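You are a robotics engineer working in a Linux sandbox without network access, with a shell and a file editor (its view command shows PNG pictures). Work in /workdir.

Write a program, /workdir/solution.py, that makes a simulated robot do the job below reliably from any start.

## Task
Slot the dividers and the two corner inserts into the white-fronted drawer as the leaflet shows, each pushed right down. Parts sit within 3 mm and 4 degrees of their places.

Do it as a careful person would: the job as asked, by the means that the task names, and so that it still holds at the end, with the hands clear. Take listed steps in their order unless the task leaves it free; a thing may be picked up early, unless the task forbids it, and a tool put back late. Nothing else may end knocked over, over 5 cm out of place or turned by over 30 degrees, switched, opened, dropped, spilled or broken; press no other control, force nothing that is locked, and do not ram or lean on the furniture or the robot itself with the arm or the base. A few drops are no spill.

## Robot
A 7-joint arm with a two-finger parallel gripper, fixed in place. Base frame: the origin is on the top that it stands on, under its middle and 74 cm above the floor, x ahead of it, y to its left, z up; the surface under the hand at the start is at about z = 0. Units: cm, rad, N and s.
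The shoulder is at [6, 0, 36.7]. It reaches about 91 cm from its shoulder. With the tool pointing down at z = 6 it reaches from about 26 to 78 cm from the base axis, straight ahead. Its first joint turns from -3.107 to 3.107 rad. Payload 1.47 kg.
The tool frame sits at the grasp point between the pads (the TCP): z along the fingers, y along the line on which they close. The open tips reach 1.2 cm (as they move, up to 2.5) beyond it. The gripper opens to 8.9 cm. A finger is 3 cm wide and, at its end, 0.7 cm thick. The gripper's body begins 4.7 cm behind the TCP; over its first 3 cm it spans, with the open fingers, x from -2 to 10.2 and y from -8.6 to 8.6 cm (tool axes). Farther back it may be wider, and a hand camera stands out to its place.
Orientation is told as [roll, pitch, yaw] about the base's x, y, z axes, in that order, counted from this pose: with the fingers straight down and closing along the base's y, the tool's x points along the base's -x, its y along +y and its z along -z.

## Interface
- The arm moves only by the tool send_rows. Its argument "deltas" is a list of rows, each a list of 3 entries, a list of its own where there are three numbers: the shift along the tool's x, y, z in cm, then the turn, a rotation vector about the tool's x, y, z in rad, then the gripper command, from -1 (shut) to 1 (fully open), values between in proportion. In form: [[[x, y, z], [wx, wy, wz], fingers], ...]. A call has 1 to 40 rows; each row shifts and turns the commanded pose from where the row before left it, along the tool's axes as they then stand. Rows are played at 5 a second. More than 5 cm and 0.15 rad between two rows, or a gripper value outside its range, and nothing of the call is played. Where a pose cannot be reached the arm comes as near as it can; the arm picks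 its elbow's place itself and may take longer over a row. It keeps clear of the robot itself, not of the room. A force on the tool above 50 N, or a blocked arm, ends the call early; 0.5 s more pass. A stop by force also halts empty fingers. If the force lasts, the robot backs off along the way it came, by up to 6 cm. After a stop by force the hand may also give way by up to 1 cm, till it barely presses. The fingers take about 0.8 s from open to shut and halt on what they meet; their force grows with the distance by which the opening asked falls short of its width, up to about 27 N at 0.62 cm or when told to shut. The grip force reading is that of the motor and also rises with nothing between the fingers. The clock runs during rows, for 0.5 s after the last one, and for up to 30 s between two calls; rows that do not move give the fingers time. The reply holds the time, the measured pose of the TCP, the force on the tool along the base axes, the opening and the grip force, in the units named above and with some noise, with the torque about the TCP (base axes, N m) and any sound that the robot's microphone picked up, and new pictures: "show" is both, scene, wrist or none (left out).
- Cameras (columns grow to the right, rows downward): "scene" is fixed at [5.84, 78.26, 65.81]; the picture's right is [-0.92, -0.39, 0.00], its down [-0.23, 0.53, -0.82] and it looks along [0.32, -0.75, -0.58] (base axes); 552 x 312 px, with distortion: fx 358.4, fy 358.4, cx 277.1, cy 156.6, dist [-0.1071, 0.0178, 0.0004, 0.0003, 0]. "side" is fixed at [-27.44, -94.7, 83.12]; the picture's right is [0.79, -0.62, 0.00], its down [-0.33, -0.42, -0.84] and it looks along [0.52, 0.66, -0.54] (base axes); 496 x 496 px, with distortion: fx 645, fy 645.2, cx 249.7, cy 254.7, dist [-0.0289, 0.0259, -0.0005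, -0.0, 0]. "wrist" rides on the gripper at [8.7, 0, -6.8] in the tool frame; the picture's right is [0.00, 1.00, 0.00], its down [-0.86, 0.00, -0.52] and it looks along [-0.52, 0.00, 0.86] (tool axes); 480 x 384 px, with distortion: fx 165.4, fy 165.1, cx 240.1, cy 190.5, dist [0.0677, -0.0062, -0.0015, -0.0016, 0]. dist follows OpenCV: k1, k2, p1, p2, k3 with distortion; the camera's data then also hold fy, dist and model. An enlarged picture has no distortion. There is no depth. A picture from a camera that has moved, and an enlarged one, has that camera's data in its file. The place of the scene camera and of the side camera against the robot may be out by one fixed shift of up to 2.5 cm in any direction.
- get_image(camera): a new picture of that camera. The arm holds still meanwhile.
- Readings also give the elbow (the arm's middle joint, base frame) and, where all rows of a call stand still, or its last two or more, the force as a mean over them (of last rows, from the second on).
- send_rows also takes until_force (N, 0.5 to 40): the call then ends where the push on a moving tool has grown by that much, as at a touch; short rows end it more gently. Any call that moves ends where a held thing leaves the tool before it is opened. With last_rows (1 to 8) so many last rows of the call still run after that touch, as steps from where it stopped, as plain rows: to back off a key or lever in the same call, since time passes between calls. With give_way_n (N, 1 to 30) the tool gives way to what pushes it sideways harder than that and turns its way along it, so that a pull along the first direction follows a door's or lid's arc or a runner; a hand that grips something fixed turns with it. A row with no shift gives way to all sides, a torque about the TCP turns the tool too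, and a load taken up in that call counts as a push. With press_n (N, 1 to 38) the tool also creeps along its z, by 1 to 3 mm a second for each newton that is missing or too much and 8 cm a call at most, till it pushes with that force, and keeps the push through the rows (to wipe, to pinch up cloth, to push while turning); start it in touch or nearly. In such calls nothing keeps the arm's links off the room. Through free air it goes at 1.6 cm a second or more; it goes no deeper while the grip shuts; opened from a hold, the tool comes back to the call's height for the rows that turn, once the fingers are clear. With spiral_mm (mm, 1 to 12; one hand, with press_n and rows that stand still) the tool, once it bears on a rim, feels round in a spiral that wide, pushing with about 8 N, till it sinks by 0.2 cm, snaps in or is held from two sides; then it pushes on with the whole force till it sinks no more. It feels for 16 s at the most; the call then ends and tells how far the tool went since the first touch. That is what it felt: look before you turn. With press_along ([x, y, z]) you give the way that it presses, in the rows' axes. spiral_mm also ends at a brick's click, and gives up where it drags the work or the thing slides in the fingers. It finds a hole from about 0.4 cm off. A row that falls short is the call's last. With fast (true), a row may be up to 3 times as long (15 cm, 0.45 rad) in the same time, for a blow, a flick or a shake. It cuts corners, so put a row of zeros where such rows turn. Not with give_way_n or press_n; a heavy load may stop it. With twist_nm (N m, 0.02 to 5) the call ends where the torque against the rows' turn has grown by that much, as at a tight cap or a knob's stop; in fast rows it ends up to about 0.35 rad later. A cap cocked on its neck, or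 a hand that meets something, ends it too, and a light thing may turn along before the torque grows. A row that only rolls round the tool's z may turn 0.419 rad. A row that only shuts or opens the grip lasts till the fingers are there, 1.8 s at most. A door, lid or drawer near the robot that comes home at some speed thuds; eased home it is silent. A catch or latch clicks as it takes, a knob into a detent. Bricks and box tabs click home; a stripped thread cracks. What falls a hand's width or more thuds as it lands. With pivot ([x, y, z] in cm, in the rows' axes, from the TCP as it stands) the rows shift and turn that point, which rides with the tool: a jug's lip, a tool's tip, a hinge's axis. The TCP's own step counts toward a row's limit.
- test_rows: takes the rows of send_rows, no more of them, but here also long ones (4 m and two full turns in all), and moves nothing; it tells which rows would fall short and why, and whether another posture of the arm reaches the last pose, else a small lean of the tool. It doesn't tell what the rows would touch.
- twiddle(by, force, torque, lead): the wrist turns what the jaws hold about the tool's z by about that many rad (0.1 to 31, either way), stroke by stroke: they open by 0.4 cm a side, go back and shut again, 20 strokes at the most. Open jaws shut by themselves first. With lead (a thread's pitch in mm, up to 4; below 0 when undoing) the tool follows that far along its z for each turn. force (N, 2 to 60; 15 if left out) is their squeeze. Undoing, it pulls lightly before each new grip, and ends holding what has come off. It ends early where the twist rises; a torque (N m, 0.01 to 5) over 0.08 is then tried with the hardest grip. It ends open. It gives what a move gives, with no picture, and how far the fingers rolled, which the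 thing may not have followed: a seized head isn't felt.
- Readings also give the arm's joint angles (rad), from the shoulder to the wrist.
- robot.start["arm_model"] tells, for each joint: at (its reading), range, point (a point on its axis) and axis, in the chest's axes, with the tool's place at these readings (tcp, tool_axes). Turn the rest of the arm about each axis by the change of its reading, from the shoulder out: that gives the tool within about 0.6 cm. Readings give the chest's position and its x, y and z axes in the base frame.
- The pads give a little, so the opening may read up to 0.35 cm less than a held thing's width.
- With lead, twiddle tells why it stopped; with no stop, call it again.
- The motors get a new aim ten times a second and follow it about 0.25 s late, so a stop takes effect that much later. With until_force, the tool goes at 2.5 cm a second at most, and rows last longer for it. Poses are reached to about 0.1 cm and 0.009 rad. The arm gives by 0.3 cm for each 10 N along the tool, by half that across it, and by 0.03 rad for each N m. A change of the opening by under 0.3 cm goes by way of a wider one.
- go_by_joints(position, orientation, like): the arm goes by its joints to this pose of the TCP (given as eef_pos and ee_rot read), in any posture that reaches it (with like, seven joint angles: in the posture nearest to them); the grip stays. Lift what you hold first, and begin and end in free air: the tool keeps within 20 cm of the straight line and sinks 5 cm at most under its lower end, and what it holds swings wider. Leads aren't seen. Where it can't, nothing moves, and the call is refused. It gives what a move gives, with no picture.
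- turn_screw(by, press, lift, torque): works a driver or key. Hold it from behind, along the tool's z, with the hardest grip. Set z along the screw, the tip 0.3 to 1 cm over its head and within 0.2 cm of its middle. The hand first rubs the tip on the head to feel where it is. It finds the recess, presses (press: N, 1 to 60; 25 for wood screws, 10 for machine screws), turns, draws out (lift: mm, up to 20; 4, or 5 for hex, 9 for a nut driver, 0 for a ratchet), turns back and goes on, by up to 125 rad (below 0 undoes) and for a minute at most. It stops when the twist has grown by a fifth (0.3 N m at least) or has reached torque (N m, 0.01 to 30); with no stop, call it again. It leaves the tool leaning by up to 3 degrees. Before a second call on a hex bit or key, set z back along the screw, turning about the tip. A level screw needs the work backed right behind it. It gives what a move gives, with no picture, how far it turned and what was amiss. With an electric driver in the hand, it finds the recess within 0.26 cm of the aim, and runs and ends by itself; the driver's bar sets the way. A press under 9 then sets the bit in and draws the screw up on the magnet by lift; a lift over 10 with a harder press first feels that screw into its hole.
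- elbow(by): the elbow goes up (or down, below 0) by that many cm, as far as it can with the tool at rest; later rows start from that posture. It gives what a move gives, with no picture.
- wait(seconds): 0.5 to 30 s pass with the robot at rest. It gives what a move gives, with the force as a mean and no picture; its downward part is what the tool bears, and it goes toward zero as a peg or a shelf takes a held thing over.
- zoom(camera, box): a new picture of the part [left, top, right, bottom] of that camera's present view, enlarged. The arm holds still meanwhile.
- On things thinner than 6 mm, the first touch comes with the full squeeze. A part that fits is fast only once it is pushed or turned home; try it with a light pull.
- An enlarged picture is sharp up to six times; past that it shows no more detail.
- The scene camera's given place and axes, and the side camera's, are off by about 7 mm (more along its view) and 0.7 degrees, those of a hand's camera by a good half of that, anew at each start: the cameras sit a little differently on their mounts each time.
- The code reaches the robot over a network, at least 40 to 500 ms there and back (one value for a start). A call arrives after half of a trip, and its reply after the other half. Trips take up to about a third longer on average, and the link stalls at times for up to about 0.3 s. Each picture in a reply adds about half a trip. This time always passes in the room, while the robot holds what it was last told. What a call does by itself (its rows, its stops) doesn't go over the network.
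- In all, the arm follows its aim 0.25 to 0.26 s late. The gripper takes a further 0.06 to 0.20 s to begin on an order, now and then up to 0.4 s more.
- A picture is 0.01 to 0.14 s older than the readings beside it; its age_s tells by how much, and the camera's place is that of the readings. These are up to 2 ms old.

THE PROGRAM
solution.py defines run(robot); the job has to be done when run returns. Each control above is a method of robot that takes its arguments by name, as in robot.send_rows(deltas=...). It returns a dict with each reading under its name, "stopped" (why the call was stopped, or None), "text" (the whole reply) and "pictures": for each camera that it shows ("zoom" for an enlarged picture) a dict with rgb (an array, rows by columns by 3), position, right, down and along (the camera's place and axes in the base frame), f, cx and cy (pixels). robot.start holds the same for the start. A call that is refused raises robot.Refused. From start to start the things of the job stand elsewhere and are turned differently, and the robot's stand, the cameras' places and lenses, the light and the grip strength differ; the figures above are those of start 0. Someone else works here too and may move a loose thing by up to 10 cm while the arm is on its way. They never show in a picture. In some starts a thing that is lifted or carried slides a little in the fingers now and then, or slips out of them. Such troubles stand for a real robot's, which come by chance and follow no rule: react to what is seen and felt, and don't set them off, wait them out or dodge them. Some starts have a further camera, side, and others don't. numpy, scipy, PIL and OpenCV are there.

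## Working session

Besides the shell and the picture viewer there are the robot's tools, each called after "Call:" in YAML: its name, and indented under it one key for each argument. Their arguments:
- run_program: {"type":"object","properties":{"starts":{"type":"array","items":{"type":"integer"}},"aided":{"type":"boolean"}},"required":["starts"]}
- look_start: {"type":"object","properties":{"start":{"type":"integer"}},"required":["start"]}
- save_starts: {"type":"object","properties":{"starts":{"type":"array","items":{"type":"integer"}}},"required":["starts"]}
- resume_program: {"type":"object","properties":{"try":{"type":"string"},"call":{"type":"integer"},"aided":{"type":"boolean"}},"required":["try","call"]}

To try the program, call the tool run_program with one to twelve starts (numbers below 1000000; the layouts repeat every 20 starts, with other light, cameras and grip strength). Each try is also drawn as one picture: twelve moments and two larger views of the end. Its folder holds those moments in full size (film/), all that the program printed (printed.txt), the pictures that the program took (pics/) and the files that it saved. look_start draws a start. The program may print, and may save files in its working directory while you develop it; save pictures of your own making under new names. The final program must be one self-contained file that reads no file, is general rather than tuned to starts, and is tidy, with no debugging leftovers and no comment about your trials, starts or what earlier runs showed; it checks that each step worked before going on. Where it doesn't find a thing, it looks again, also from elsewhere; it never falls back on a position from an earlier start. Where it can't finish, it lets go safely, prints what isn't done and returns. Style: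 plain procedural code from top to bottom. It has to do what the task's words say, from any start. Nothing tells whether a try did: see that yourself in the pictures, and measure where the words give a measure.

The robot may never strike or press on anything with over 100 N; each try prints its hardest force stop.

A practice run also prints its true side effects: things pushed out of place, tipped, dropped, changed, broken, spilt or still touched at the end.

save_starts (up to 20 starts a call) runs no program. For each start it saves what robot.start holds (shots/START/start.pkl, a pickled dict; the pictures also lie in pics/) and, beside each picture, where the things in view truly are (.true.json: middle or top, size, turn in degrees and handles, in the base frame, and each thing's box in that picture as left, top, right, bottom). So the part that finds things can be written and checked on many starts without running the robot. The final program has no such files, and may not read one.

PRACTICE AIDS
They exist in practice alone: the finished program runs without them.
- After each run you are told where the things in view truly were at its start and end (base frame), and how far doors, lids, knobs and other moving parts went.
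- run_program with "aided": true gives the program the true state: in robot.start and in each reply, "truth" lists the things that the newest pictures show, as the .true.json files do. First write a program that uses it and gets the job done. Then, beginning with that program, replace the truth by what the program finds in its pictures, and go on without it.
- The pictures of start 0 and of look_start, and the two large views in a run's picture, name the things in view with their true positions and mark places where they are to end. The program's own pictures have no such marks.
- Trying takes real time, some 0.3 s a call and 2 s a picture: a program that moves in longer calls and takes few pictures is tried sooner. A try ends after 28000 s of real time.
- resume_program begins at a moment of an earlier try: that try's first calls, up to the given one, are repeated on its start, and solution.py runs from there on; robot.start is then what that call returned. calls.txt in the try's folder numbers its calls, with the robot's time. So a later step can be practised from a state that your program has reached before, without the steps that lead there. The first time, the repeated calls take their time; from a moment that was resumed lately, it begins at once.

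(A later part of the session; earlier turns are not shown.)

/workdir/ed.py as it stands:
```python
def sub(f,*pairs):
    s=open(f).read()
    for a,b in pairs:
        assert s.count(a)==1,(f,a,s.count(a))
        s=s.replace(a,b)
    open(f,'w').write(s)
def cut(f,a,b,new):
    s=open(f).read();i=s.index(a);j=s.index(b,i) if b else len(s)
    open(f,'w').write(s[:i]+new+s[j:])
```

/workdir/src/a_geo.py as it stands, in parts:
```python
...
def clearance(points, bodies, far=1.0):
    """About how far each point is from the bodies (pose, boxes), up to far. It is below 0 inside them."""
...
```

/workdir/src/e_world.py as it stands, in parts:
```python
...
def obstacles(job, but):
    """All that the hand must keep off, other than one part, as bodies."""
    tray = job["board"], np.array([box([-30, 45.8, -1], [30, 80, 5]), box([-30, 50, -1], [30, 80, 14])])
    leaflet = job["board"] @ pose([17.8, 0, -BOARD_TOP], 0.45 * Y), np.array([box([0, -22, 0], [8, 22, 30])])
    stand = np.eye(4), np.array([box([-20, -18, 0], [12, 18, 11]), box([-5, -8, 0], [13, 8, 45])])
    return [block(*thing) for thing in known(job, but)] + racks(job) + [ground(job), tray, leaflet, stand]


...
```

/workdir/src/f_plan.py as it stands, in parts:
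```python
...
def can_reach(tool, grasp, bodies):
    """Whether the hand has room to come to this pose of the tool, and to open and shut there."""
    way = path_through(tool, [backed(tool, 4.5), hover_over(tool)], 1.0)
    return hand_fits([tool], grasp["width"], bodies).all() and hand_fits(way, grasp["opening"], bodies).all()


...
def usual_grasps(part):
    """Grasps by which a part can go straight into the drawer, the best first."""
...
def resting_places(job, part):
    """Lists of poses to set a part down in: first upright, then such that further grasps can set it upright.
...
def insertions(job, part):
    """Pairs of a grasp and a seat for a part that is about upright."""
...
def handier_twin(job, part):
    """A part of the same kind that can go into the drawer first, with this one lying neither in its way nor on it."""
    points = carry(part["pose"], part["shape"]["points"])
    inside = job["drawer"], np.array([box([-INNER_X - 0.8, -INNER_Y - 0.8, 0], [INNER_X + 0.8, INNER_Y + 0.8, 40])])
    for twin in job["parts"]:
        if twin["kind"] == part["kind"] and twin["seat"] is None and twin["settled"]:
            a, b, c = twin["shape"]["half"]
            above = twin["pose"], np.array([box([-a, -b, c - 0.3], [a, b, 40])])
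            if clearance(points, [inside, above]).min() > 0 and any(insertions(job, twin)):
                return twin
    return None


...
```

```bash
cd /workdir && cat src/b_see.py src/c_find.py devlog.py; cat t26.py; cat mk.sh s1.sh s2.sh
```

```text
# ---------------------------------------------------------------- pictures

def tool_of(reply):
    turn = Rotation.from_euler("xyz", reply["ee_rot"]).as_rotvec()
    return pose(reply["eef_pos"], turn) @ pose(turn=PI * Y)


def make_view(picture, reply, mount):
    """A hand camera picture with its geometry. mount corrects the camera's given pose."""
    given = frame(picture["position"], [picture["right"], picture["down"], picture["along"]])
    image = np.asarray(picture["rgb"], np.float32)
    return dict(image=image[:len(image) // 2 * 2, :len(image[0]) // 2 * 2], given=given, camera=given @ mount,
                tool=tool_of(reply), opening=reply["opening"],
                f=np.array([picture["f"], picture.get("fy", picture["f"])]),
                centre=np.array([picture["cx"], picture["cy"]]), dist=picture.get("dist", np.zeros(5)))


def project(view, points, camera=None):
    """Pixels and depths of points in the base frame."""
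    camera = view["camera"] if camera is None else camera
    q = (points - camera[:3, 3]) @ camera[:3, :3]
    depth = np.maximum(q[..., 2], 1e-3)
    x, y = q[..., 0] / depth, q[..., 1] / depth
    k1, k2, p1, p2, _ = view["dist"]
    r2 = np.minimum(x * x + y * y, 5)
    gain = 1 + k1 * r2 + k2 * r2 * r2
    flat = np.stack([x * gain + 2 * p1 * x * y + p2 * (r2 + 2 * x * x),
                     y * gain + p1 * (r2 + 2 * y * y) + 2 * p2 * x * y], -1)
    return flat * view["f"] + view["centre"], depth


def in_sight(view, points, bodies):
    """Which points are hidden neither by the bodies (pose, boxes) nor by the hand."""
    eye = view["camera"][:3, 3]
    seen = ray_entry(eye, points - eye, view["tool"], hand_boxes(view["opening"]), -0.1) > 1
    for T, boxes in bodies:
        seen &= ray_entry(eye, points - eye, T, boxes, 0.04) > 1
    return seen


def shows(view, shape, T, stride=1):
    """Which of a shape's edge points face this camera. A cup's round edges show only as outlines."""
    rays = (view["camera"][:3, 3] - T[..., :3, 3])[..., None, :] @ T[..., :3, :3] - shape["points"][::stride]
    face, flank = ((rays * shape[key][::stride]).sum(-1) >= 0 for key in ("face", "flank"))
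    return face != flank if shape["cup"] else face | flank


def find_edges(view, shape, T, bodies, reach):
    """Look for the shape's edges up to reach pixels from where the pose T puts them.

    Gives the numbers of the edge points in sight, the pixels found for them, the
    edges' normals in the picture and their strengths (0 where there is none).
    """
    points = carry(T, shape["points"])
    pixels, depth = project(view, points)
    along = project(view, points + 0.01 * shape["along"] @ T[:3, :3].T)[0] - pixels
    height, width = view["image"].shape[:2]
    usable = (depth > 1) & np.all((pixels > reach + 3) & (pixels < np.array([width, height]) - reach - 4), 1)
    usable &= np.linalg.norm(along, axis=1) * depth / view["f"][0] > 0.003
    index = np.flatnonzero(usable & shows(view, shape, T))
    index = index[in_sight(view, points[index], bodies + [(T, shape["boxes"])])]
    pixels, along = pixels[index], unit(along[index])
    normal = along[:, ::-1] * [-1, 1]
    toward = project(view, points[index] + 0.01 * shape["bright"][index] @ T[:3, :3].T)[0] - pixels
    sign = np.sign((toward * normal).sum(1))[:, None]
    steps = np.arange(-reach - 1, reach + 1.01, 0.25)
    spots = (pixels[:, None, None] + steps[:, None] * normal[:, None, None]
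             + np.array([-1, 0, 1])[:, None, None] * along[:, None, None])
    profile = np.stack([map_coordinates(view["image"][..., c], [spots[..., 1], spots[..., 0]], order=1).mean(1)
                        for c in range(3)], -1)
    slope = 4 * gaussian_filter1d(profile, 2.5, axis=1, order=1)[:, 3:-3]
    slope /= 20 + profile.mean((1, 2), keepdims=True)
    steps = steps[3:-3]
    size = np.sqrt((slope ** 2).mean(2))
    size = np.where(sign * slope.sum(2) < 0, 0, size)
    peak = (size[:, 1:-1] >= size[:, :-2]) & (size[:, 1:-1] > size[:, 2:])
    k = 1 + np.argmax(peak * size[:, 1:-1] / (1 + (steps[1:-1] / reach) ** 2), 1)
    a, b, c = (size[np.arange(len(k)), k + d] for d in (-1, 0, 1))
    offset = steps[k] + 0.125 * (a - c) / np.minimum(a - 2 * b + c, -1e-9)
    return index, pixels + offset[:, None] * normal, normal, b * peak.any(1)


def fit_pose(views, shape, T, slack, bodies, reaches, mount_slack=None):
    """Move a shape from the pose T till its edges lie on those in the views.

    slack tells how far it may shift and turn along its own axes. With
    mount_slack the camera's mount is fitted too. Gives the pose and the share
    of the edges in sight that were matched.
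    """
    slack = np.concatenate([slack, np.zeros(6) if mount_slack is None else mount_slack])
    free = slack > 0
    start, cameras, x, share = T, [view["camera"] for view in views], np.zeros(12), 0.0

    def unpack(values):
        x[free] = values
        return start @ pose(x[:3], x[3:6]), pose(x[6:9], x[9:])

    def misses(values):
        body, mount = unpack(values)
        points = carry(body, shape["points"])
        return np.concatenate([((project(view, points[index], camera @ mount)[0] - pixels) * normal).sum(1) * weight
                               for view, camera, (index, pixels, normal, weight) in zip(views, cameras, found)]
                              + [0.3 * values / slack[free]])

    for reach in reaches:
        found = [find_edges(view, shape, T, bodies, reach) for view in views]
        found = [(index, pixels, normal, np.clip(size / 0.04 - 0.25, 0, 1)) for index, pixels, normal, size in found]
        result = least_squares(misses, x[free], loss="cauchy", f_scale=0.2 * reach, x_scale=slack[free], max_nfev=25)
        T, mount = unpack(result.x)
        for view, camera in zip(views, cameras):
            view["camera"] = camera @ mount
        weights = np.concatenate([weight for _, _, _, weight in found])
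        share = np.sum((np.abs(result.fun[:len(weights)]) < 0.7 * weights) & (weights > 0.2)) / (len(weights) + 10)
    return T, share


def depth_map(view, T, boxes, shrink=0.0):
    """The depth of a body at every second pixel of a view (inf where it isn't seen)."""
    height, width = view["image"].shape[:2]
    if "rays" not in view:
        pixels = np.stack(np.meshgrid(np.arange(0.5, width, 2), np.arange(0.5, height, 2)), -1).reshape(-1, 1, 2)
        flat = cv2.undistortPoints((pixels - view["centre"]) / view["f"], np.eye(3), np.array(view["dist"], float))
        view["rays"] = np.insert(flat[:, 0], 2, 1, axis=1)
    camera = view["camera"]
    return ray_entry(camera[:3, 3], view["rays"] @ camera[:3, :3].T, T, boxes, shrink).reshape(height // 2, width // 2)


# ---------------------------------------------------------------- searching

def edge_maps(view):
    """How much of an edge there is near each pixel, for eight directions of its normal."""
    if "edges" not in view:
        image = cv2.GaussianBlur(view["image"], (0, 0), 0.7)
        image = image / 8, 20 + image.mean(2, keepdims=True)
        gx, gy = (cv2.Sobel(image[0], cv2.CV_32F, 1 - k, k) / image[1] for k in (0, 1))
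        size = np.array([np.sqrt(((np.cos(a) * gx + np.sin(a) * gy) ** 2).mean(2)) for a in np.arange(8) * PI / 8],
                        np.float32)
        size = np.maximum(size - 1.3 * np.roll(size, 4, 0), 0)
        view["edges"] = np.array([cv2.GaussianBlur(s * s / (s * s + 0.02 ** 2), (0, 0), 1.0) for s in size])
    return view["edges"]


def pixel_index(view, pixels, depth):
    """Rows and columns of the pixels, and whether they are in the picture."""
    height, width = view["image"].shape[:2]
    columns, rows = np.rint(np.clip(pixels[..., 0], -1, width)), np.rint(np.clip(pixels[..., 1], -1, height))
    inside = (columns >= 0) & (columns < width) & (rows >= 0) & (rows < height) & (depth > 1)
    return (rows * inside).astype(int), (columns * inside).astype(int), inside


def edge_evidence(view, points, ahead):
    """Edge strength at points, for edges that run toward the points ahead."""
    pixels, depth = project(view, points)
    along = project(view, ahead)[0] - pixels
    direction = np.rint(np.arctan2(along[..., 0], -along[..., 1]) * 8 / PI).astype(int) % 8
    rows, columns, inside = pixel_index(view, pixels, depth)
    return edge_maps(view)[direction, rows, columns] * inside


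def best_apart(poses, values, count):
    """The numbers of the best poses, leaving out those that are much like a better one."""
    order = np.argsort(-values)[:20 * count]
    cells = np.rint(np.concatenate([poses[order, :3, 3] / 1.5, 3 * poses[order, :3, 0], 2 * poses[order, :3, 1]], 1))
    return order[np.sort(np.unique(cells, axis=0, return_index=True)[1])[:count]]


def climb(score, poses, slack, counts, rng):
    """Improve poses by random steps that shrink, keeping fewer of them each round. The best comes first."""
    values = score(poses)
    for n, count in enumerate(counts):
        best = best_apart(poses, values, count)
        poses, values = poses[best], values[best]
        copies = max(4, 600 // len(poses))
        steps = rng.normal(size=(len(poses) * copies, 6)) * slack * 0.8 ** n
        steps *= rng.random(steps.shape) < 0.6
        tries = np.repeat(poses, copies, 0) @ pose(steps[:, :3], steps[:, 3:])
        results = score(tries).reshape(-1, copies)
        better = results.max(1) > values
        winners = np.arange(len(poses)) * copies + results.argmax(1)
        poses[better], values[better] = tries[winners[better]], results.max(1)[better]
    return poses[np.argsort(-values)]


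def search_drawer(view, rng):
    """The best pose for the drawer in one picture from above, and the share of its edges found."""
    shape = SHAPES["drawer"]
    points = shape["points"][::7]
    ahead = points + 0.1 * shape["along"][::7]

    def score(poses):
        return np.concatenate([edge_evidence(view, carry(some, points), carry(some, ahead)).mean(1)
                               for some in np.array_split(poses, 1 + len(poses) // 4000)])

    x, y = view["tool"][:2, 3]
    x, y, yaw = (grid.ravel() for grid in np.meshgrid(x + np.arange(-12, 12, 0.7), y + np.arange(-30, 30, 0.7),
                                                      np.arange(-0.6, 0.61, 0.05)))
    poses = pose(np.stack([x, y, np.full_like(x, BOARD_TOP)], 1), np.outer(yaw, Z))
    best = climb(score, poses, [0.4, 0.4, 0.4, 0, 0, 0.02], [300, 200, 100, 50, 20, 10], rng)[0]
    return fit_pose([view], shape, best, [1, 1, 1, 0.02, 0.02, 0.05], [], [4, 3, 2])


def tones_of(view):
    """The tones at every second pixel of a view. Also notes the depth of the hand there."""
    view["hand"] = depth_map(view, view["tool"], hand_boxes(view["opening"]), -0.15)
    image = cv2.resize(view["image"], None, fx=0.5, fy=0.5, interpolation=cv2.INTER_AREA)
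    return cv2.medianBlur((np.log(image + 16) @ TONES.T).astype(np.float32), 3)


def board_tones(views, drawer):
    """The tones that the board has in this light."""
    board, samples = np.array([box([-17, -43, -1], [15, 43, 0])]), []
    for view in views:
        tones, hidden = tones_of(view), depth_map(view, drawer, SHAPES["drawer"]["boxes"], -0.3)
        samples.append(tones[depth_map(view, drawer, board) < np.minimum(view["hand"], hidden)])
    return np.median(np.vstack(samples), 0)


def colour_odds(view, light):
    """For each colour, how much every second pixel speaks for it (up to 1) or against it (down to -1.5)."""
    if "odds" not in view:
        tones, likely = tones_of(view) - light, {}
        for name, mean, spread, fade in COLOURS:
            miss = tones - mean
            miss[..., 1] += fade * miss[..., 0]
            likely[name] = likely.get(name, 0) + (1 + ((miss / spread) ** 2).sum(2) / 6) ** -4.5 / np.prod(spread)
        total = sum(likely.values())
        view["odds"] = {name: np.clip(0.5 * np.log(p / (total - p + 1e-9) + 1e-9) + 0.3, -1.5, 1)
                        for name, p in likely.items()}
    return view["odds"]


def backdrop(job, view, part):
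    """What a view tells about a part, beyond the other things that are known.

    Gives the evidence for its colour, how far an edge may count as the part's, and the depth of those things.
    The room around the board has the colours of wood too, so there they count for little.
    """
    colour = part["shape"]["colour"]
    odds = colour_odds(view, job["light"])[colour].copy()
    trust = np.clip(1 + 0.45 * cv2.dilate(odds, np.ones((3, 3))), 0, 1)
    if not part["shape"]["cup"]:
        around = np.isinf(depth_map(view, job["board"], np.array([box([-23, -47, 0], [19, 46, 5])])))
        odds[around] = np.minimum(odds[around], 0.2)
    depth = view["hand"]
    cache = view.setdefault("depths", {})
    for T, shape in known(job, part):
        key = T.tobytes()
        if key not in cache:
            cache[key] = depth_map(view, T, shape["boxes"], -0.1)
        if shape["colour"] == colour:
            odds[np.isfinite(cache[key])] = np.minimum(odds[np.isfinite(cache[key])], 0)
        depth = np.minimum(depth, cache[key])
    return odds, trust, depth


def colour_evidence(view, odds, known_depth, points):
    """Colour evidence at points (0 where they are hidden), and whether they are in sight."""
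    pixels, depth = project(view, points)
    rows, columns, inside = pixel_index(view, pixels, depth)
    seen = inside & (depth < known_depth[rows // 2, columns // 2] + 0.4)
    return odds[rows // 2, columns // 2] * seen, seen


def part_score(views, backdrops, shape, poses, stride):
    """How well the colours and edges in the views bear out each of the poses of a part (about 1 at best)."""
    points = shape["points"][::stride]
    body, ahead = carry(poses, shape["body"]), carry(poses, points + 0.1 * shape["along"][::stride])
    points = carry(poses, points)
    colours = edges = 0
    for view, (odds, trust, depth) in zip(views, backdrops):
        colours += np.array(colour_evidence(view, odds, depth, body))
        weight, seen = colour_evidence(view, trust, depth, points)
        seen &= shows(view, shape, poses, stride)
        edges += np.array([(weight * edge_evidence(view, points, ahead) - 0.25) * seen, seen])
    return 0.6 * (colours[0] / (colours[1] + 1)).mean(1) + 2 * (edges[0] / (edges[1] + 1)).mean(1)


def unrest(gaps):
    """How unlikely poses are, by the gaps between their points and all else: they float, or they cut into things."""
    return 0.15 * np.maximum(gaps.min(1) - 0.7, 0) + 2 * (gaps < -0.2).mean(1)


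def search_part(job, views, part, upright):
    """The few poses of a part that the views bear out best, with the known things set aside."""
    rng, shape = job["rng"], part["shape"]
    backdrops = [backdrop(job, view, part) for view in views]
    corner, cell = job["board"][:3, 3] - [22, 47, BOARD_TOP + 0.7], 0.7
    grid = corner + cell * (np.stack(np.indices((66, 133, 24)), -1) + 0.5)
    votes, sights = sum(np.array(colour_evidence(view, odds, depth, grid))
                        for view, (odds, _, depth) in zip(views, backdrops))
    gaps = clearance(grid, solids(known(job, part)) + racks(job) + [ground(job)], 3.0)
    votes = np.where(gaps < -0.3, -1, votes / (sights + 1))

    def sample(field, poses, points, order):
        return map_coordinates(field, np.moveaxis((carry(poses, points) - corner) / cell - 0.5, -1, 0), order=order, mode="nearest")

    def rough_score(poses):
        afloat = np.maximum(sample(gaps, poses, shape["body"], 0).min(1) - 1.3, 0)
        return 0.6 * sample(votes, poses, shape["body"], 0).mean(1) - 0.15 * afloat

    def score(poses):
        return part_score(views, backdrops, shape, poses, 5) - unrest(sample(gaps, poses, shape["points"][::3], 1))

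    count = 40000 if upright else 120000
    weights = np.maximum(votes.ravel(), 0.001) ** 2
    spots = grid.reshape(-1, 3)[rng.choice(votes.size, count, p=weights / weights.sum())]
    poses = pose(spots, np.outer(rng.uniform(-PI, PI, count), Z))
    if upright:
        poses[:, 2, 3] = job["board"][2, 3] + shape["half"][2]
    else:
        quarters = np.array([0 * X, X, -X, 2 * X, Y, -Y])[rng.integers(6, size=count)] * PI / 2
        poses = poses @ pose(turn=rng.normal(size=(count, 3)) * [0.6, 0.3, 0] * rng.random((count, 1))) @ pose(turn=quarters)
    poses = poses[best_apart(poses, np.concatenate([rough_score(some) for some in np.split(poses, 10)]), 1500)]

    turn = 0.7 / shape["half"][0]
    slack = [0.7, 0.4, 0, 0, 0, turn] if upright else [0.7, 0.6, 0.6, 0.2, turn, turn]
    counts = [200, 100, 50, 25, 12, 6] if upright else [500, 300, 200, 150, 100, 50, 25, 12, 6]
    return climb(score, poses, slack, counts, rng)


# ---- development only
import pickle as _pk, traceback as _tb
LOG=[];_F=[];_S=[]
DROPS=0.0
KIND={'lengthwise divider':'lengthwise','long cross divider':'long','medium cross divider':'medium','short cross divider':'short','corner insert':'cup'}
def note(*a,case=None):
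    if case:
        job,part,T=case
        LOG.append(dict(call='case',time=job['reply']['time'],T=T,index=[p is part for p in job['parts']].index(True),drawer=job['drawer'],board=job['board'],light=job['light'],mount=job['mount'],parts=[{k:v for k,v in p.items() if k!='shape'} for p in job['parts']]))
    if not _F: _F.append(open('log.txt','w'))
    np.set_printoptions(precision=2,suppress=True,linewidth=200)
    print(*a,file=_F[0],flush=True);LOG.append(dict(call='note',text=' '.join(str(x) for x in a)))
def _things():
    t=_S[0].truth or [];return t['things'] if isinstance(t,dict) else t
def terr(job,part,T):
    k='cup' if part['shape']['cup'] else part['kind']
    e=Rotation.from_matrix(T[:3,:3]).as_euler('ZYX',degrees=True).round()
    s='at %s ypr %s'%(T[:3,3].round(1),e.astype(int))
    c=[x for x in _things() if KIND.get(x['name'])==k]
    if not c: return s
    x=min(c,key=lambda x:np.linalg.norm(np.array(x['centre'])-T[:3,3]))
    return s+' err %s true yaw %g tilt %g'%((T[:3,3]-x['centre']).round(2),x['yaw'],x['tilt'])
_locate=locate
def locate(job,part):
    part['n']=part.get('n',0)+1
    if part['n']>12: raise Stuck('dev limit')
    return _locate(job,part)
def verdict(job):
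    bad=[]
    if 'drawer' in job:
        for y in (0,): look(job,job['drawer']@hand_pose([0,y,26],0,0.4))
    th=_things()
    if not th or 'drawer' not in job: return
    for kind,x,y,yaw in LEAFLET:
        k='cup' if kind in('teal','white') else kind
        T=job['drawer']@pose([x,y,FLOOR+SHAPES[kind]['half'][2]],yaw*Z)
        c=[t for t in th if KIND.get(t['name'])==k]
        t=min(c,key=lambda t:np.linalg.norm(np.array(t['centre'])-T[:3,3])) if c else None
        if t is None or np.linalg.norm(np.array(t['centre'])-T[:3,3])>0.3 or t['tilt']>3: bad.append((kind,None if t is None else ((np.array(t['centre'])-T[:3,3]).round(2),t['tilt'])))
    note('VERDICT',bad or 'ok',job['reply']['time'])
class Spy:
    def __init__(s,robot):
        s.r=robot;s.start=robot.start;s.Refused=robot.Refused;s.last=robot.start;s.truth=robot.start.get('truth');_S.append(s);s.n=0;s.cool=0
        s.rng=np.random.default_rng(int(np.asarray(list(robot.start['pictures'].values())[0]['rgb']).sum()))
    def __getattr__(s,name):
        def call(**kw):
            r=None
            if name=='send_rows' and DROPS: r=s.drop(kw)
            if r is None: r=getattr(s.r,name)(**kw)
            if 'eef_pos' in r: s.last=r
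            if r.get('truth'): s.truth=r['truth']
            q={k:v for k,v in r.items() if k not in('pictures','text','truth')};q['call']=name;q['args']={k:v for k,v in kw.items() if k!='deltas'}
            if r.get('pictures'):
                q={**{k:v for k,v in s.last.items() if k not in('pictures','text','truth')},**q};q['truth']=r.get('truth')
                q['pictures']={k:dict(p,rgb=cv2.imencode('.png',p['rgb'])[1]) for k,p in r['pictures'].items()}
            LOG.append(q)
            short=[r[k] for k in r if k.startswith('out of reach')];heard=[l for l in r['text'].split('\n') if 'heard' in l]
            if 'eef_pos' in r and (short or heard or (r['stopped'] and "row's line" not in r['stopped'])):
                note('     !',name,r['time'],r['eef_pos'],'F',r['force'],'op',r['opening'],(r['stopped'] or '')[:70],short,heard)
            return r
        return call
    def drop(s,kw):
        rows=kw['deltas']
        if 'until_force' in kw or len(rows)<9 or any(x[2]!=-1 for x in rows) or not 0.3<s.last['opening']<7: return None
        s.n+=1
        if s.rng.random()>DROPS or s.cool>s.n: return None
        s.cool=s.n+4
        k=int(s.rng.integers(0,len(rows)-5));g=min(1,(s.last['opening']+0.9)/4.43-1)
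        note('     DROP at row',k,'of',len(rows))
        r=s.r.send_rows(deltas=rows[:k]+[[a,b,g] for a,b,_ in rows[k:k+3]]+[[[0,0,0],[0,0,0],g]]*3+[[[0,0,0],[0,0,0],-1]]*5)
        return dict(r,stopped='the held thing left the tool; the commanded pose is now the measured one')
RESUME=None
if RESUME:
    import base64
    def survey(job):
        c=_pk.loads(base64.b64decode(RESUME));job.update({k:c[k] for k in('drawer','board','light','mount')})
        for p,q in zip(job['parts'],c['parts']): p.update(q);p.setdefault('seat',None)
        part=job['parts'][c['index']];part.update(pose=c['T'],settled=False);job['grip']=-1 if job['reply']['opening']<1 else 1
        fit_part(job,part);raise Stuck('resumed part done')
_run=run
def run(robot):
    try: _run(Spy(robot))
    except Exception: note(_tb.format_exc());print('CRASH')
    finally: _pk.dump(LOG,open('log.pkl','wb'))
from dev import *
s=pickle.load(open('shots/0/start.pkl','rb'))
def mkjob(yc,n):
    D=pose([34.3,yc,0.92])
    job=dict(reply=dict(s,**{'joint angles':[0,-0.5,0,2.6,0,0.6,0]}),aim=hand_pose([38,yc,17]),arm=arm_model(s),board=D,drawer=D,rng=np.random.default_rng(0),shunned=[],parts=[])
    homes=[(33.5,22.8),(33.5,28),(33.5,33.2),(33.5,-22.8),(26.7,-28),(26.7,-33.2),(44,-28),(44,-33.2),(42,-40),(44,39)]
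    for k,((kind,*seat),(x,y)) in enumerate(zip(LEAFLET,homes)):
        sh=SHAPES[kind];T=standing(job,sh,[x,yc+y],0)
        p=dict(kind=kind,shape=sh,pose=T,home=T,seat=seat if k<=n else None,fitted=k<n,settled=k>n,misses=[]);job['parts'].append(p)
        if k<n: p['pose']=seats_of(job,p)[0]
    return job,job['parts'][n]
def E(p,y,pi,r): return pose(p,Rotation.from_euler('ZYX',[y,pi,r],degrees=True).as_rotvec())
cases=[('s41',-18,0,E([33.4,7.05,2.22],0,0,90)),('s41 last',-18,2,E([33.4,7.05,2.22],0,0,90)),('long by medium',2,3,E([33.5,-22.8,2.22],0,0,90)),('s34',-8,5,E([27.4,-33.4,4.68],90,0,0)),('lean wall',-8,4,E([30.4,-26.0,3.4],0,0,-31)),('flat perp',-8,6,E([48,-31,2.22],90,0,90)),('flat rails',-8,5,E([27,-36,2.22],80,0,-90)),
('long on grid',2,3,E([36,-4,7.55],85,0,90)),('on wall',2,0,None),('on wall',-18,3,None),('on wall',-8,7,None),('cup side',-13,8,E([40,-50,3.62],30,0,90)),('cup side2',2,9,E([40,41,4.32],30,90,0)),('cup down',-8,8,E([42,-47,4.02],30,0,180)),
('lw rails',-3,1,E([33,21,2.22],5,0,90)),('lw near wall',-3,1,E([33,17,2.22],0,0,90)),('lw by wall',-3,0,E([33.7,14.2,3.68],0,0,0)),('lw lean wall',-3,0,E([33.6,14.95,3.46],0,0,30)),('lw flat by wall',-3,0,E([33.6,16.5,1.75],0,0,-79)),('lw wedged',-3,0,E([33.6,16.0,1.9],0,0,76)),('upside down',-3,4,E([28,-31,3.68],0,0,180)),('medium ramp',-8,5,E([28,-29,4.9],90,-28,90))]
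if __name__=='__main__':
  for name,yc,n,T in cases:
    if len(sys.argv)>1 and sys.argv[1] not in name: continue
    job,part=mkjob(yc,n);t0=time.time();P=resting_places(job,part);part['pose']=T if T is not None else P[1][0];G=other_grasps(job,part['shape'],part['pose'])
    print('==',name,part['kind'],'clear',clearance(carry(part['pose'],part['shape']['points']),obstacles(job,part)).min().round(2),[] if part['shape']['cup'] else [((inv(job['drawer'])@w)[:2,3].round().tolist(),w[:2,2].round().tolist()) for w in P[1][::2]],round(time.time()-t0,1))
    o=choose(job,part,part['pose'],insertions(job,part)) or plan_regrasp(job,part,part['pose'],G,P)
    if o:
        t=part['pose']@o['tool'];e=o['end']@inv(o['held'])
        print('  grasp',o['tool'][:3,3].round(1),o['width'],o['opening'],'slant',np.degrees(PI-tilt_of(t)).round(),'tip',carry(t,[0,0,tip_reach(o['width'])]).round(2),'yaw',ypr(t)[0].round(),'-> end',o['end'][:3,3].round(1),ypr(o['end']).round(),'slant',np.degrees(PI-tilt_of(e)).round(),'cost',round(o['cost'],2),len(o['plans'][0]))
    else:
        try:
            print('  twin',handier_twin(job,part) is not None);o=plan_shove(job,part,G,P);print('  shove',o and (o['tool'][:3,3].round(1),ypr(o['tool']).round(),o['shift'],o['tip']))
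        except Stuck as e: print('  ',e)
    print('  time',round(time.time()-t0,1))
#!/bin/bash
# usage: mk.sh [drop probability] [run case-number to resume]
cd /workdir; cat src/*.py devlog.py | sed "s/^DROPS=0.0/DROPS=${1:-0.0}/" > solution.py
if [ -n "$2" ]; then python3 - $2 $3 <<'P'
import pickle,base64,sys
L=pickle.load(open(f'runs/{sys.argv[1]}/log.pkl','rb'));n=0;cases=[]
for r in L:
    if r['call']=='case': cases.append((n,r))
    elif r['call']!='note': n+=1
n,c=cases[int(sys.argv[2])];print('case after about',n,'calls, time',c['time'])
s=open('solution.py').read().replace('RESUME=None','RESUME=%r'%base64.b64encode(pickle.dumps(c)));open('solution.py','w').write(s)
P
fi
python3 -c "import solution" && wc -l solution.py
#!/bin/bash
# summary of notable events: s1.sh RUN
for d in runs/$1_start*; do echo "== ${d#runs/}"; grep -E "LOST|EMPTY|BLOCKED|STUCK|REGRASP|SHOVE|shoved|set down|SHORT|WON|search|VERDICT|DROP|Error|! (send|go_)" $d/log.txt | sed 's/stopped in row//; s/the commanded pose is now.*\[\] //' | cut -c1-${2:-170} | awk '!s[substr($0,1,12)]++ || s[substr($0,1,12)]<='${3:-3}; done
#!/bin/bash
# condensed log: s2.sh RUN_startN
grep -vE "^found|^  confirm|^  drawer|^  in hand|^overview|^  down|the held thing left" runs/$1/log.txt | sed 's/stopped in row//; s/true yaw/ty/; s/ypr //; s/\.7999999999999998/.8/; s/  */ /g' | cut -c1-${2:-150}
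```

```bash
cd /workdir && python3 - <<'P'
from ed import *
sub('src/f_plan.py',('''            if clearance(points, [inside, above]).min() > 0 and any(insertions(job, twin)):
''','''            free = any(can_reach(twin["pose"] @ grasp["tool"], grasp, obstacles(job, twin)) for grasp in usual_grasps(twin))
            if free and clearance(points, [inside, above]).min() > 0:
'''))
s=open('t26.py').read()
s=s.replace("P=resting_places(job,part);part['pose']=T if T is not None else P[1][0];","part['pose']=T;P=resting_places(job,part);part['pose']=T if T is not None else P[1][0];")
open('t26.py','w').write(s)
P
cat dev.py | head -30; ./mk.sh; OMP_NUM_THREADS=1 timeout 560 python3 t26.py
```

```text
import numpy as np,pickle,cv2,glob,os,time,sys
for f in sorted(glob.glob('/workdir/src/[a-z]_*.py')): exec(compile(open(f).read(),f,'exec'))
from mont import mont
np.set_printoptions(precision=3,suppress=True,linewidth=190)
def rgb_of(v): return v['image'].astype(np.uint8)
def canvas(v,scale=2): return cv2.resize(np.ascontiguousarray(rgb_of(v)[:,:,::-1]),None,fx=scale,fy=scale,interpolation=cv2.INTER_CUBIC)
def dots(im,uv,scale,col,r=12):
    for u in uv:
        if np.abs(u).max()<2000: cv2.circle(im,tuple(np.round(((u+0.5)*scale-0.5)*16).astype(int)),r,col,-1,cv2.LINE_AA,4)
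def draw(im,v,shape,T,bodies=[],col=(0,255,0),scale=2):
    P=carry(T,shape['points']);uv,z=project(v,P);ok=(z>1)&in_sight(v,P,bodies+[(T,shape['boxes'])]);dots(im,uv[ok],scale,col)
def draw_boxes(im,v,T,boxes,col=(255,0,255),scale=2):
    for lo,hi in boxes:
        c=np.array([[a,b,d] for a in (lo[0],hi[0]) for b in (lo[1],hi[1]) for d in (lo[2],hi[2])])
        for i in range(8):
            for k in (1,2,4):
                if not i&k:
                    uv,z=project(v,carry(T,np.linspace(c[i],c[i|k],25)));dots(im,uv[z>0.7],scale,col,9)
def things(r):
    t=r.get('truth') or [];return t['things'] if isinstance(t,dict) else t
def load(d): return pickle.load(open(f'/workdir/runs/{d}/survey.pkl','rb'))
def ypr(T): return np.degrees(Rotation.from_matrix(T[:3,:3]).as_euler('ZYX'))
KIND={'lengthwise divider':'lengthwise','long cross divider':'long','medium cross divider':'medium','short cross divider':'short'}
def true_parts(r,yc):
    out=[]
    for t in things(r):
        if t['name'] in KIND: out.append((KIND[t['name']],pose(t['centre'],np.radians(t['yaw'])*Z),t))
        if t['name']=='corner insert': out.append(('white' if t['centre'][1]>yc else 'teal',pose(t['centre'],np.radians(t['yaw'])*Z),t))
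    return out
def load_log(d,limit=9):
1736 solution.py
== s41 lengthwise clear -0.1 [([3.0, 16.0], [0.0, -1.0]), ([3.0, -16.0], [0.0, -1.0]), ([3.0, -16.0], [0.0, 1.0]), ([13.0, 0.0], [-1.0, 0.0])] 6.8
  twin True
  shove (array([33.4,  2.3,  4.4]), array([ 90.,   0., 180.]), array([0. , 3.2, 0. ]), False)
  time 14.4
== s41 last lengthwise clear 0.0 [([3.0, 16.0], [0.0, -1.0]), ([3.0, 16.0], [0.0, 1.0]), ([3.0, -16.0], [0.0, -1.0]), ([13.0, 0.0], [-1.0, 0.0])] 6.0
  grasp [-0.5  1.9  0. ] 5.5 8.3 slant 0.0 tip [32.95  7.05  1.94] yaw 180.0 -> end [37.5 -2.3  8.2] [180.   0.  90.] slant 0.0 cost 0.2 36
  time 9.8
== long by medium long clear -0.0 [([3.0, 16.0], [0.0, 1.0]), ([3.0, -16.0], [0.0, -1.0])] 4.7
  grasp [ 3.8  1.9 -0. ] 5.5 7.3 slant 0.0 tip [ 37.26 -22.8    1.98] yaw 0.0 -> end [ 37.5 -13.7   8.2] [ 0.  0. 90.] slant 0.0 cost 0.08 9
  time 6.5
== s34 medium clear 0.01 [([3.0, 16.0], [0.0, 1.0]), ([3.0, -16.0], [0.0, -1.0])] 4.9
  grasp [1.9 0.  2. ] 0.6 1.7999999999999998 slant 0.0 tip [ 27.4  -31.5    4.26] yaw 90.0 -> end [ 28.3 -15.    4.5] [90.  0.  0.] slant 0.0 cost 0.2 12
  time 5.8
== lean wall medium clear -0.03 [([3.0, 16.0], [0.0, 1.0]), ([3.0, -16.0], [0.0, -1.0])] 4.8
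  twin True
  shove (array([ 21. , -27.9,   4.6]), array([-90.,   0., 177.]), array([13.7,  0. ,  0. ]), False)
  time 14.6
== flat perp short clear -0.0 [([3.0, 16.0], [0.0, 1.0]), ([3.0, -16.0], [0.0, -1.0])] 5.3
  twin True
  shove (array([ 52.8, -31.7,   3.6]), array([180.,   0., 180.]), array([-3.2,  0. ,  0. ]), False)
  time 11.7
== flat rails medium clear -0.0 [([3.0, 16.0], [0.0, 1.0]), ([3.0, -16.0], [0.0, -1.0])] 6.6
  twin False
  shove (array([ 30.3, -26.8,   4.5]), array([180.,   0., 158.]), array([-0. , -3.2,  0. ]), False)
  time 22.6
== long on grid long clear -0.55 [([3.0, 16.0], [0.0, 1.0]), ([3.0, -16.0], [0.0, -1.0])] 5.3
  grasp [-13.1   0.5   2.1] 0.6 3.4 slant 61.0 tip [ 35.15 -16.15   6.83] yaw -122.0 -> end [33.5 30.   3.7] [180.   0.   0.] slant 27.0 cost 1.04 34
  time 11.9
== on wall lengthwise clear 0.0 [([3.0, 16.0], [0.0, -1.0]), ([3.0, -16.0], [0.0, -1.0]), ([3.0, -16.0], [0.0, 1.0])] 6.3
  grasp [-0.5  0.7  3. ] 0.6 3.4 slant 61.0 tip [36.96 16.89  7.69] yaw 0.0 -> end [33.5 24.8  3.7] [0. 0. 0.] slant 0.0 cost 0.31 21
  time 7.7
== on wall long clear 0.0 [([3.0, 16.0], [0.0, 1.0]), ([3.0, -16.0], [0.0, -1.0]), ([13.0, 0.0], [-1.0, 0.0])] 5.8
  grasp [-0.7  0.7  3. ] 0.6 3.4 slant 61.0 tip [38.18 -1.49  7.69] yaw -180.0 -> end [33.5  4.8  3.7] [0. 0. 0.] slant 0.0 cost 0.43 35
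  time 7.9
== on wall short clear 0.0 [([3.0, 16.0], [0.0, 1.0]), ([3.0, -16.0], [0.0, -1.0])] 6.0
  grasp [-0.2  0.7  3. ] 0.6 3.4 slant 61.0 tip [37.67  8.51  7.69] yaw -180.0 -> end [33.5 14.8  3.7] [0. 0. 0.] slant 0.0 cost 0.22 35
  time 8.9
== cup side teal clear -0.34 [] 0.8
  grasp [-0.   2.3  0. ] 6.8 8.9 slant 0.0 tip [ 40.   -50.     3.98] yaw -60.0 -> end [ 42.3 -52.    3.6] [180.   0.  90.] slant 0.0 cost 0.13 28
  time 6.0
== cup side2 white clear 0.0 [] 0.9
  grasp [-4.1  0.   0.4] 5.4 8.2 slant 34.0 tip [39.24 40.56  6.62] yaw 30.0 -> end [42.3 41.   4. ] [90.  0.  0.] slant 56.0 cost 0.64 21
  time 5.8
== cup down teal clear -0.0 [] 0.8
  grasp [-3.  -0.  -0.7] 5.4 8.2 slant 49.0 tip [ 40.81 -47.69   3.31] yaw 30.0 -> end [ 42.3 -47.    4.3] [180.  90.   0.] slant 41.0 cost 0.85 19
  time 8.8
== lw rails lengthwise clear -0.0 [([3.0, 16.0], [0.0, -1.0]), ([3.0, 16.0], [0.0, 1.0]), ([3.0, -16.0], [0.0, -1.0])] 4.9
  grasp [ 5.4  1.9 -0. ] 5.5 7.3 slant 0.0 tip [38.43 21.47  1.89] yaw 5.0 -> end [37.5 12.7  8.2] [ 0.  0. 90.] slant 0.0 cost 0.08 9
  time 7.1
== lw near wall lengthwise clear -0.15 [([3.0, 16.0], [0.0, -1.0]), ([3.0, 16.0], [0.0, 1.0]), ([3.0, -16.0], [0.0, -1.0])] 5.7
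  twin True
  shove (array([18.6, 17.8,  3.4]), array([  0.,   0., 143.]), array([6.2, 0. , 0. ]), False)
  time 22.9
== lw by wall lengthwise clear 0.01 [([3.0, 16.0], [0.0, -1.0]), ([3.0, -16.0], [0.0, -1.0]), ([3.0, -16.0], [0.0, 1.0])] 5.4
  twin True
  shove (array([33.1, 14.9,  8.9]), array([ -0.,   0., 180.]), array([0., 4., 0.]), True)
  time 17.6
== lw lean wall lengthwise clear 0.01 [([3.0, 16.0], [0.0, -1.0]), ([3.0, -16.0], [0.0, -1.0]), ([3.0, -16.0], [0.0, 1.0])] 6.3
  twin True
  shove (array([20. , 17. ,  4.4]), array([-90.,  -6., 180.]), array([6.2, 0. , 0. ]), False)
  time 11.4
== lw flat by wall lengthwise clear 0.01 [([3.0, 16.0], [0.0, -1.0]), ([3.0, -16.0], [0.0, -1.0]), ([3.0, -16.0], [0.0, 1.0])] 6.1
  twin True
  shove (array([20. , 17.3,  4.6]), array([-90., -10., 180.]), array([6.2, 0. , 0. ]), False)
  time 15.0
== lw wedged lengthwise clear -0.14 [([3.0, 16.0], [0.0, -1.0]), ([3.0, -16.0], [0.0, -1.0]), ([3.0, -16.0], [0.0, 1.0])] 6.0
  twin True
  shove (array([20. , 17.1,  4.1]), array([-90., -13., 180.]), array([6.2, 0. , 0. ]), False)
  time 12.1
== upside down medium clear 0.01 [([3.0, 16.0], [0.0, 1.0]), ([3.0, -16.0], [0.0, -1.0])] 4.8
  grasp [-0.2 -0.  -2.3] 0.6 3.4 slant 0.0 tip [ 27.81 -31.     3.51] yaw 0.0 -> end [33.5 22.   3.8] [  0.   0. 129.] slant 51.0 cost 0.48 30
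  time 10.1
== medium ramp medium clear -0.55 [([3.0, 16.0], [0.0, 1.0]), ([3.0, -16.0], [0.0, -1.0])] 7.3
  grasp [ 0.7 -0.4  0. ] 5.5 8.3 slant 15.0 tip [ 28.   -27.68   2.75] yaw -90.0 -> end [ 37.5 -23.7   8.2] [ 0.  0. 90.] slant 13.0 cost 0.13 22
  time 9.7<sys>:0: UserWarning: Gimbal lock detected. Setting third angle to zero since it is not possible to uniquely determine all angles.
```

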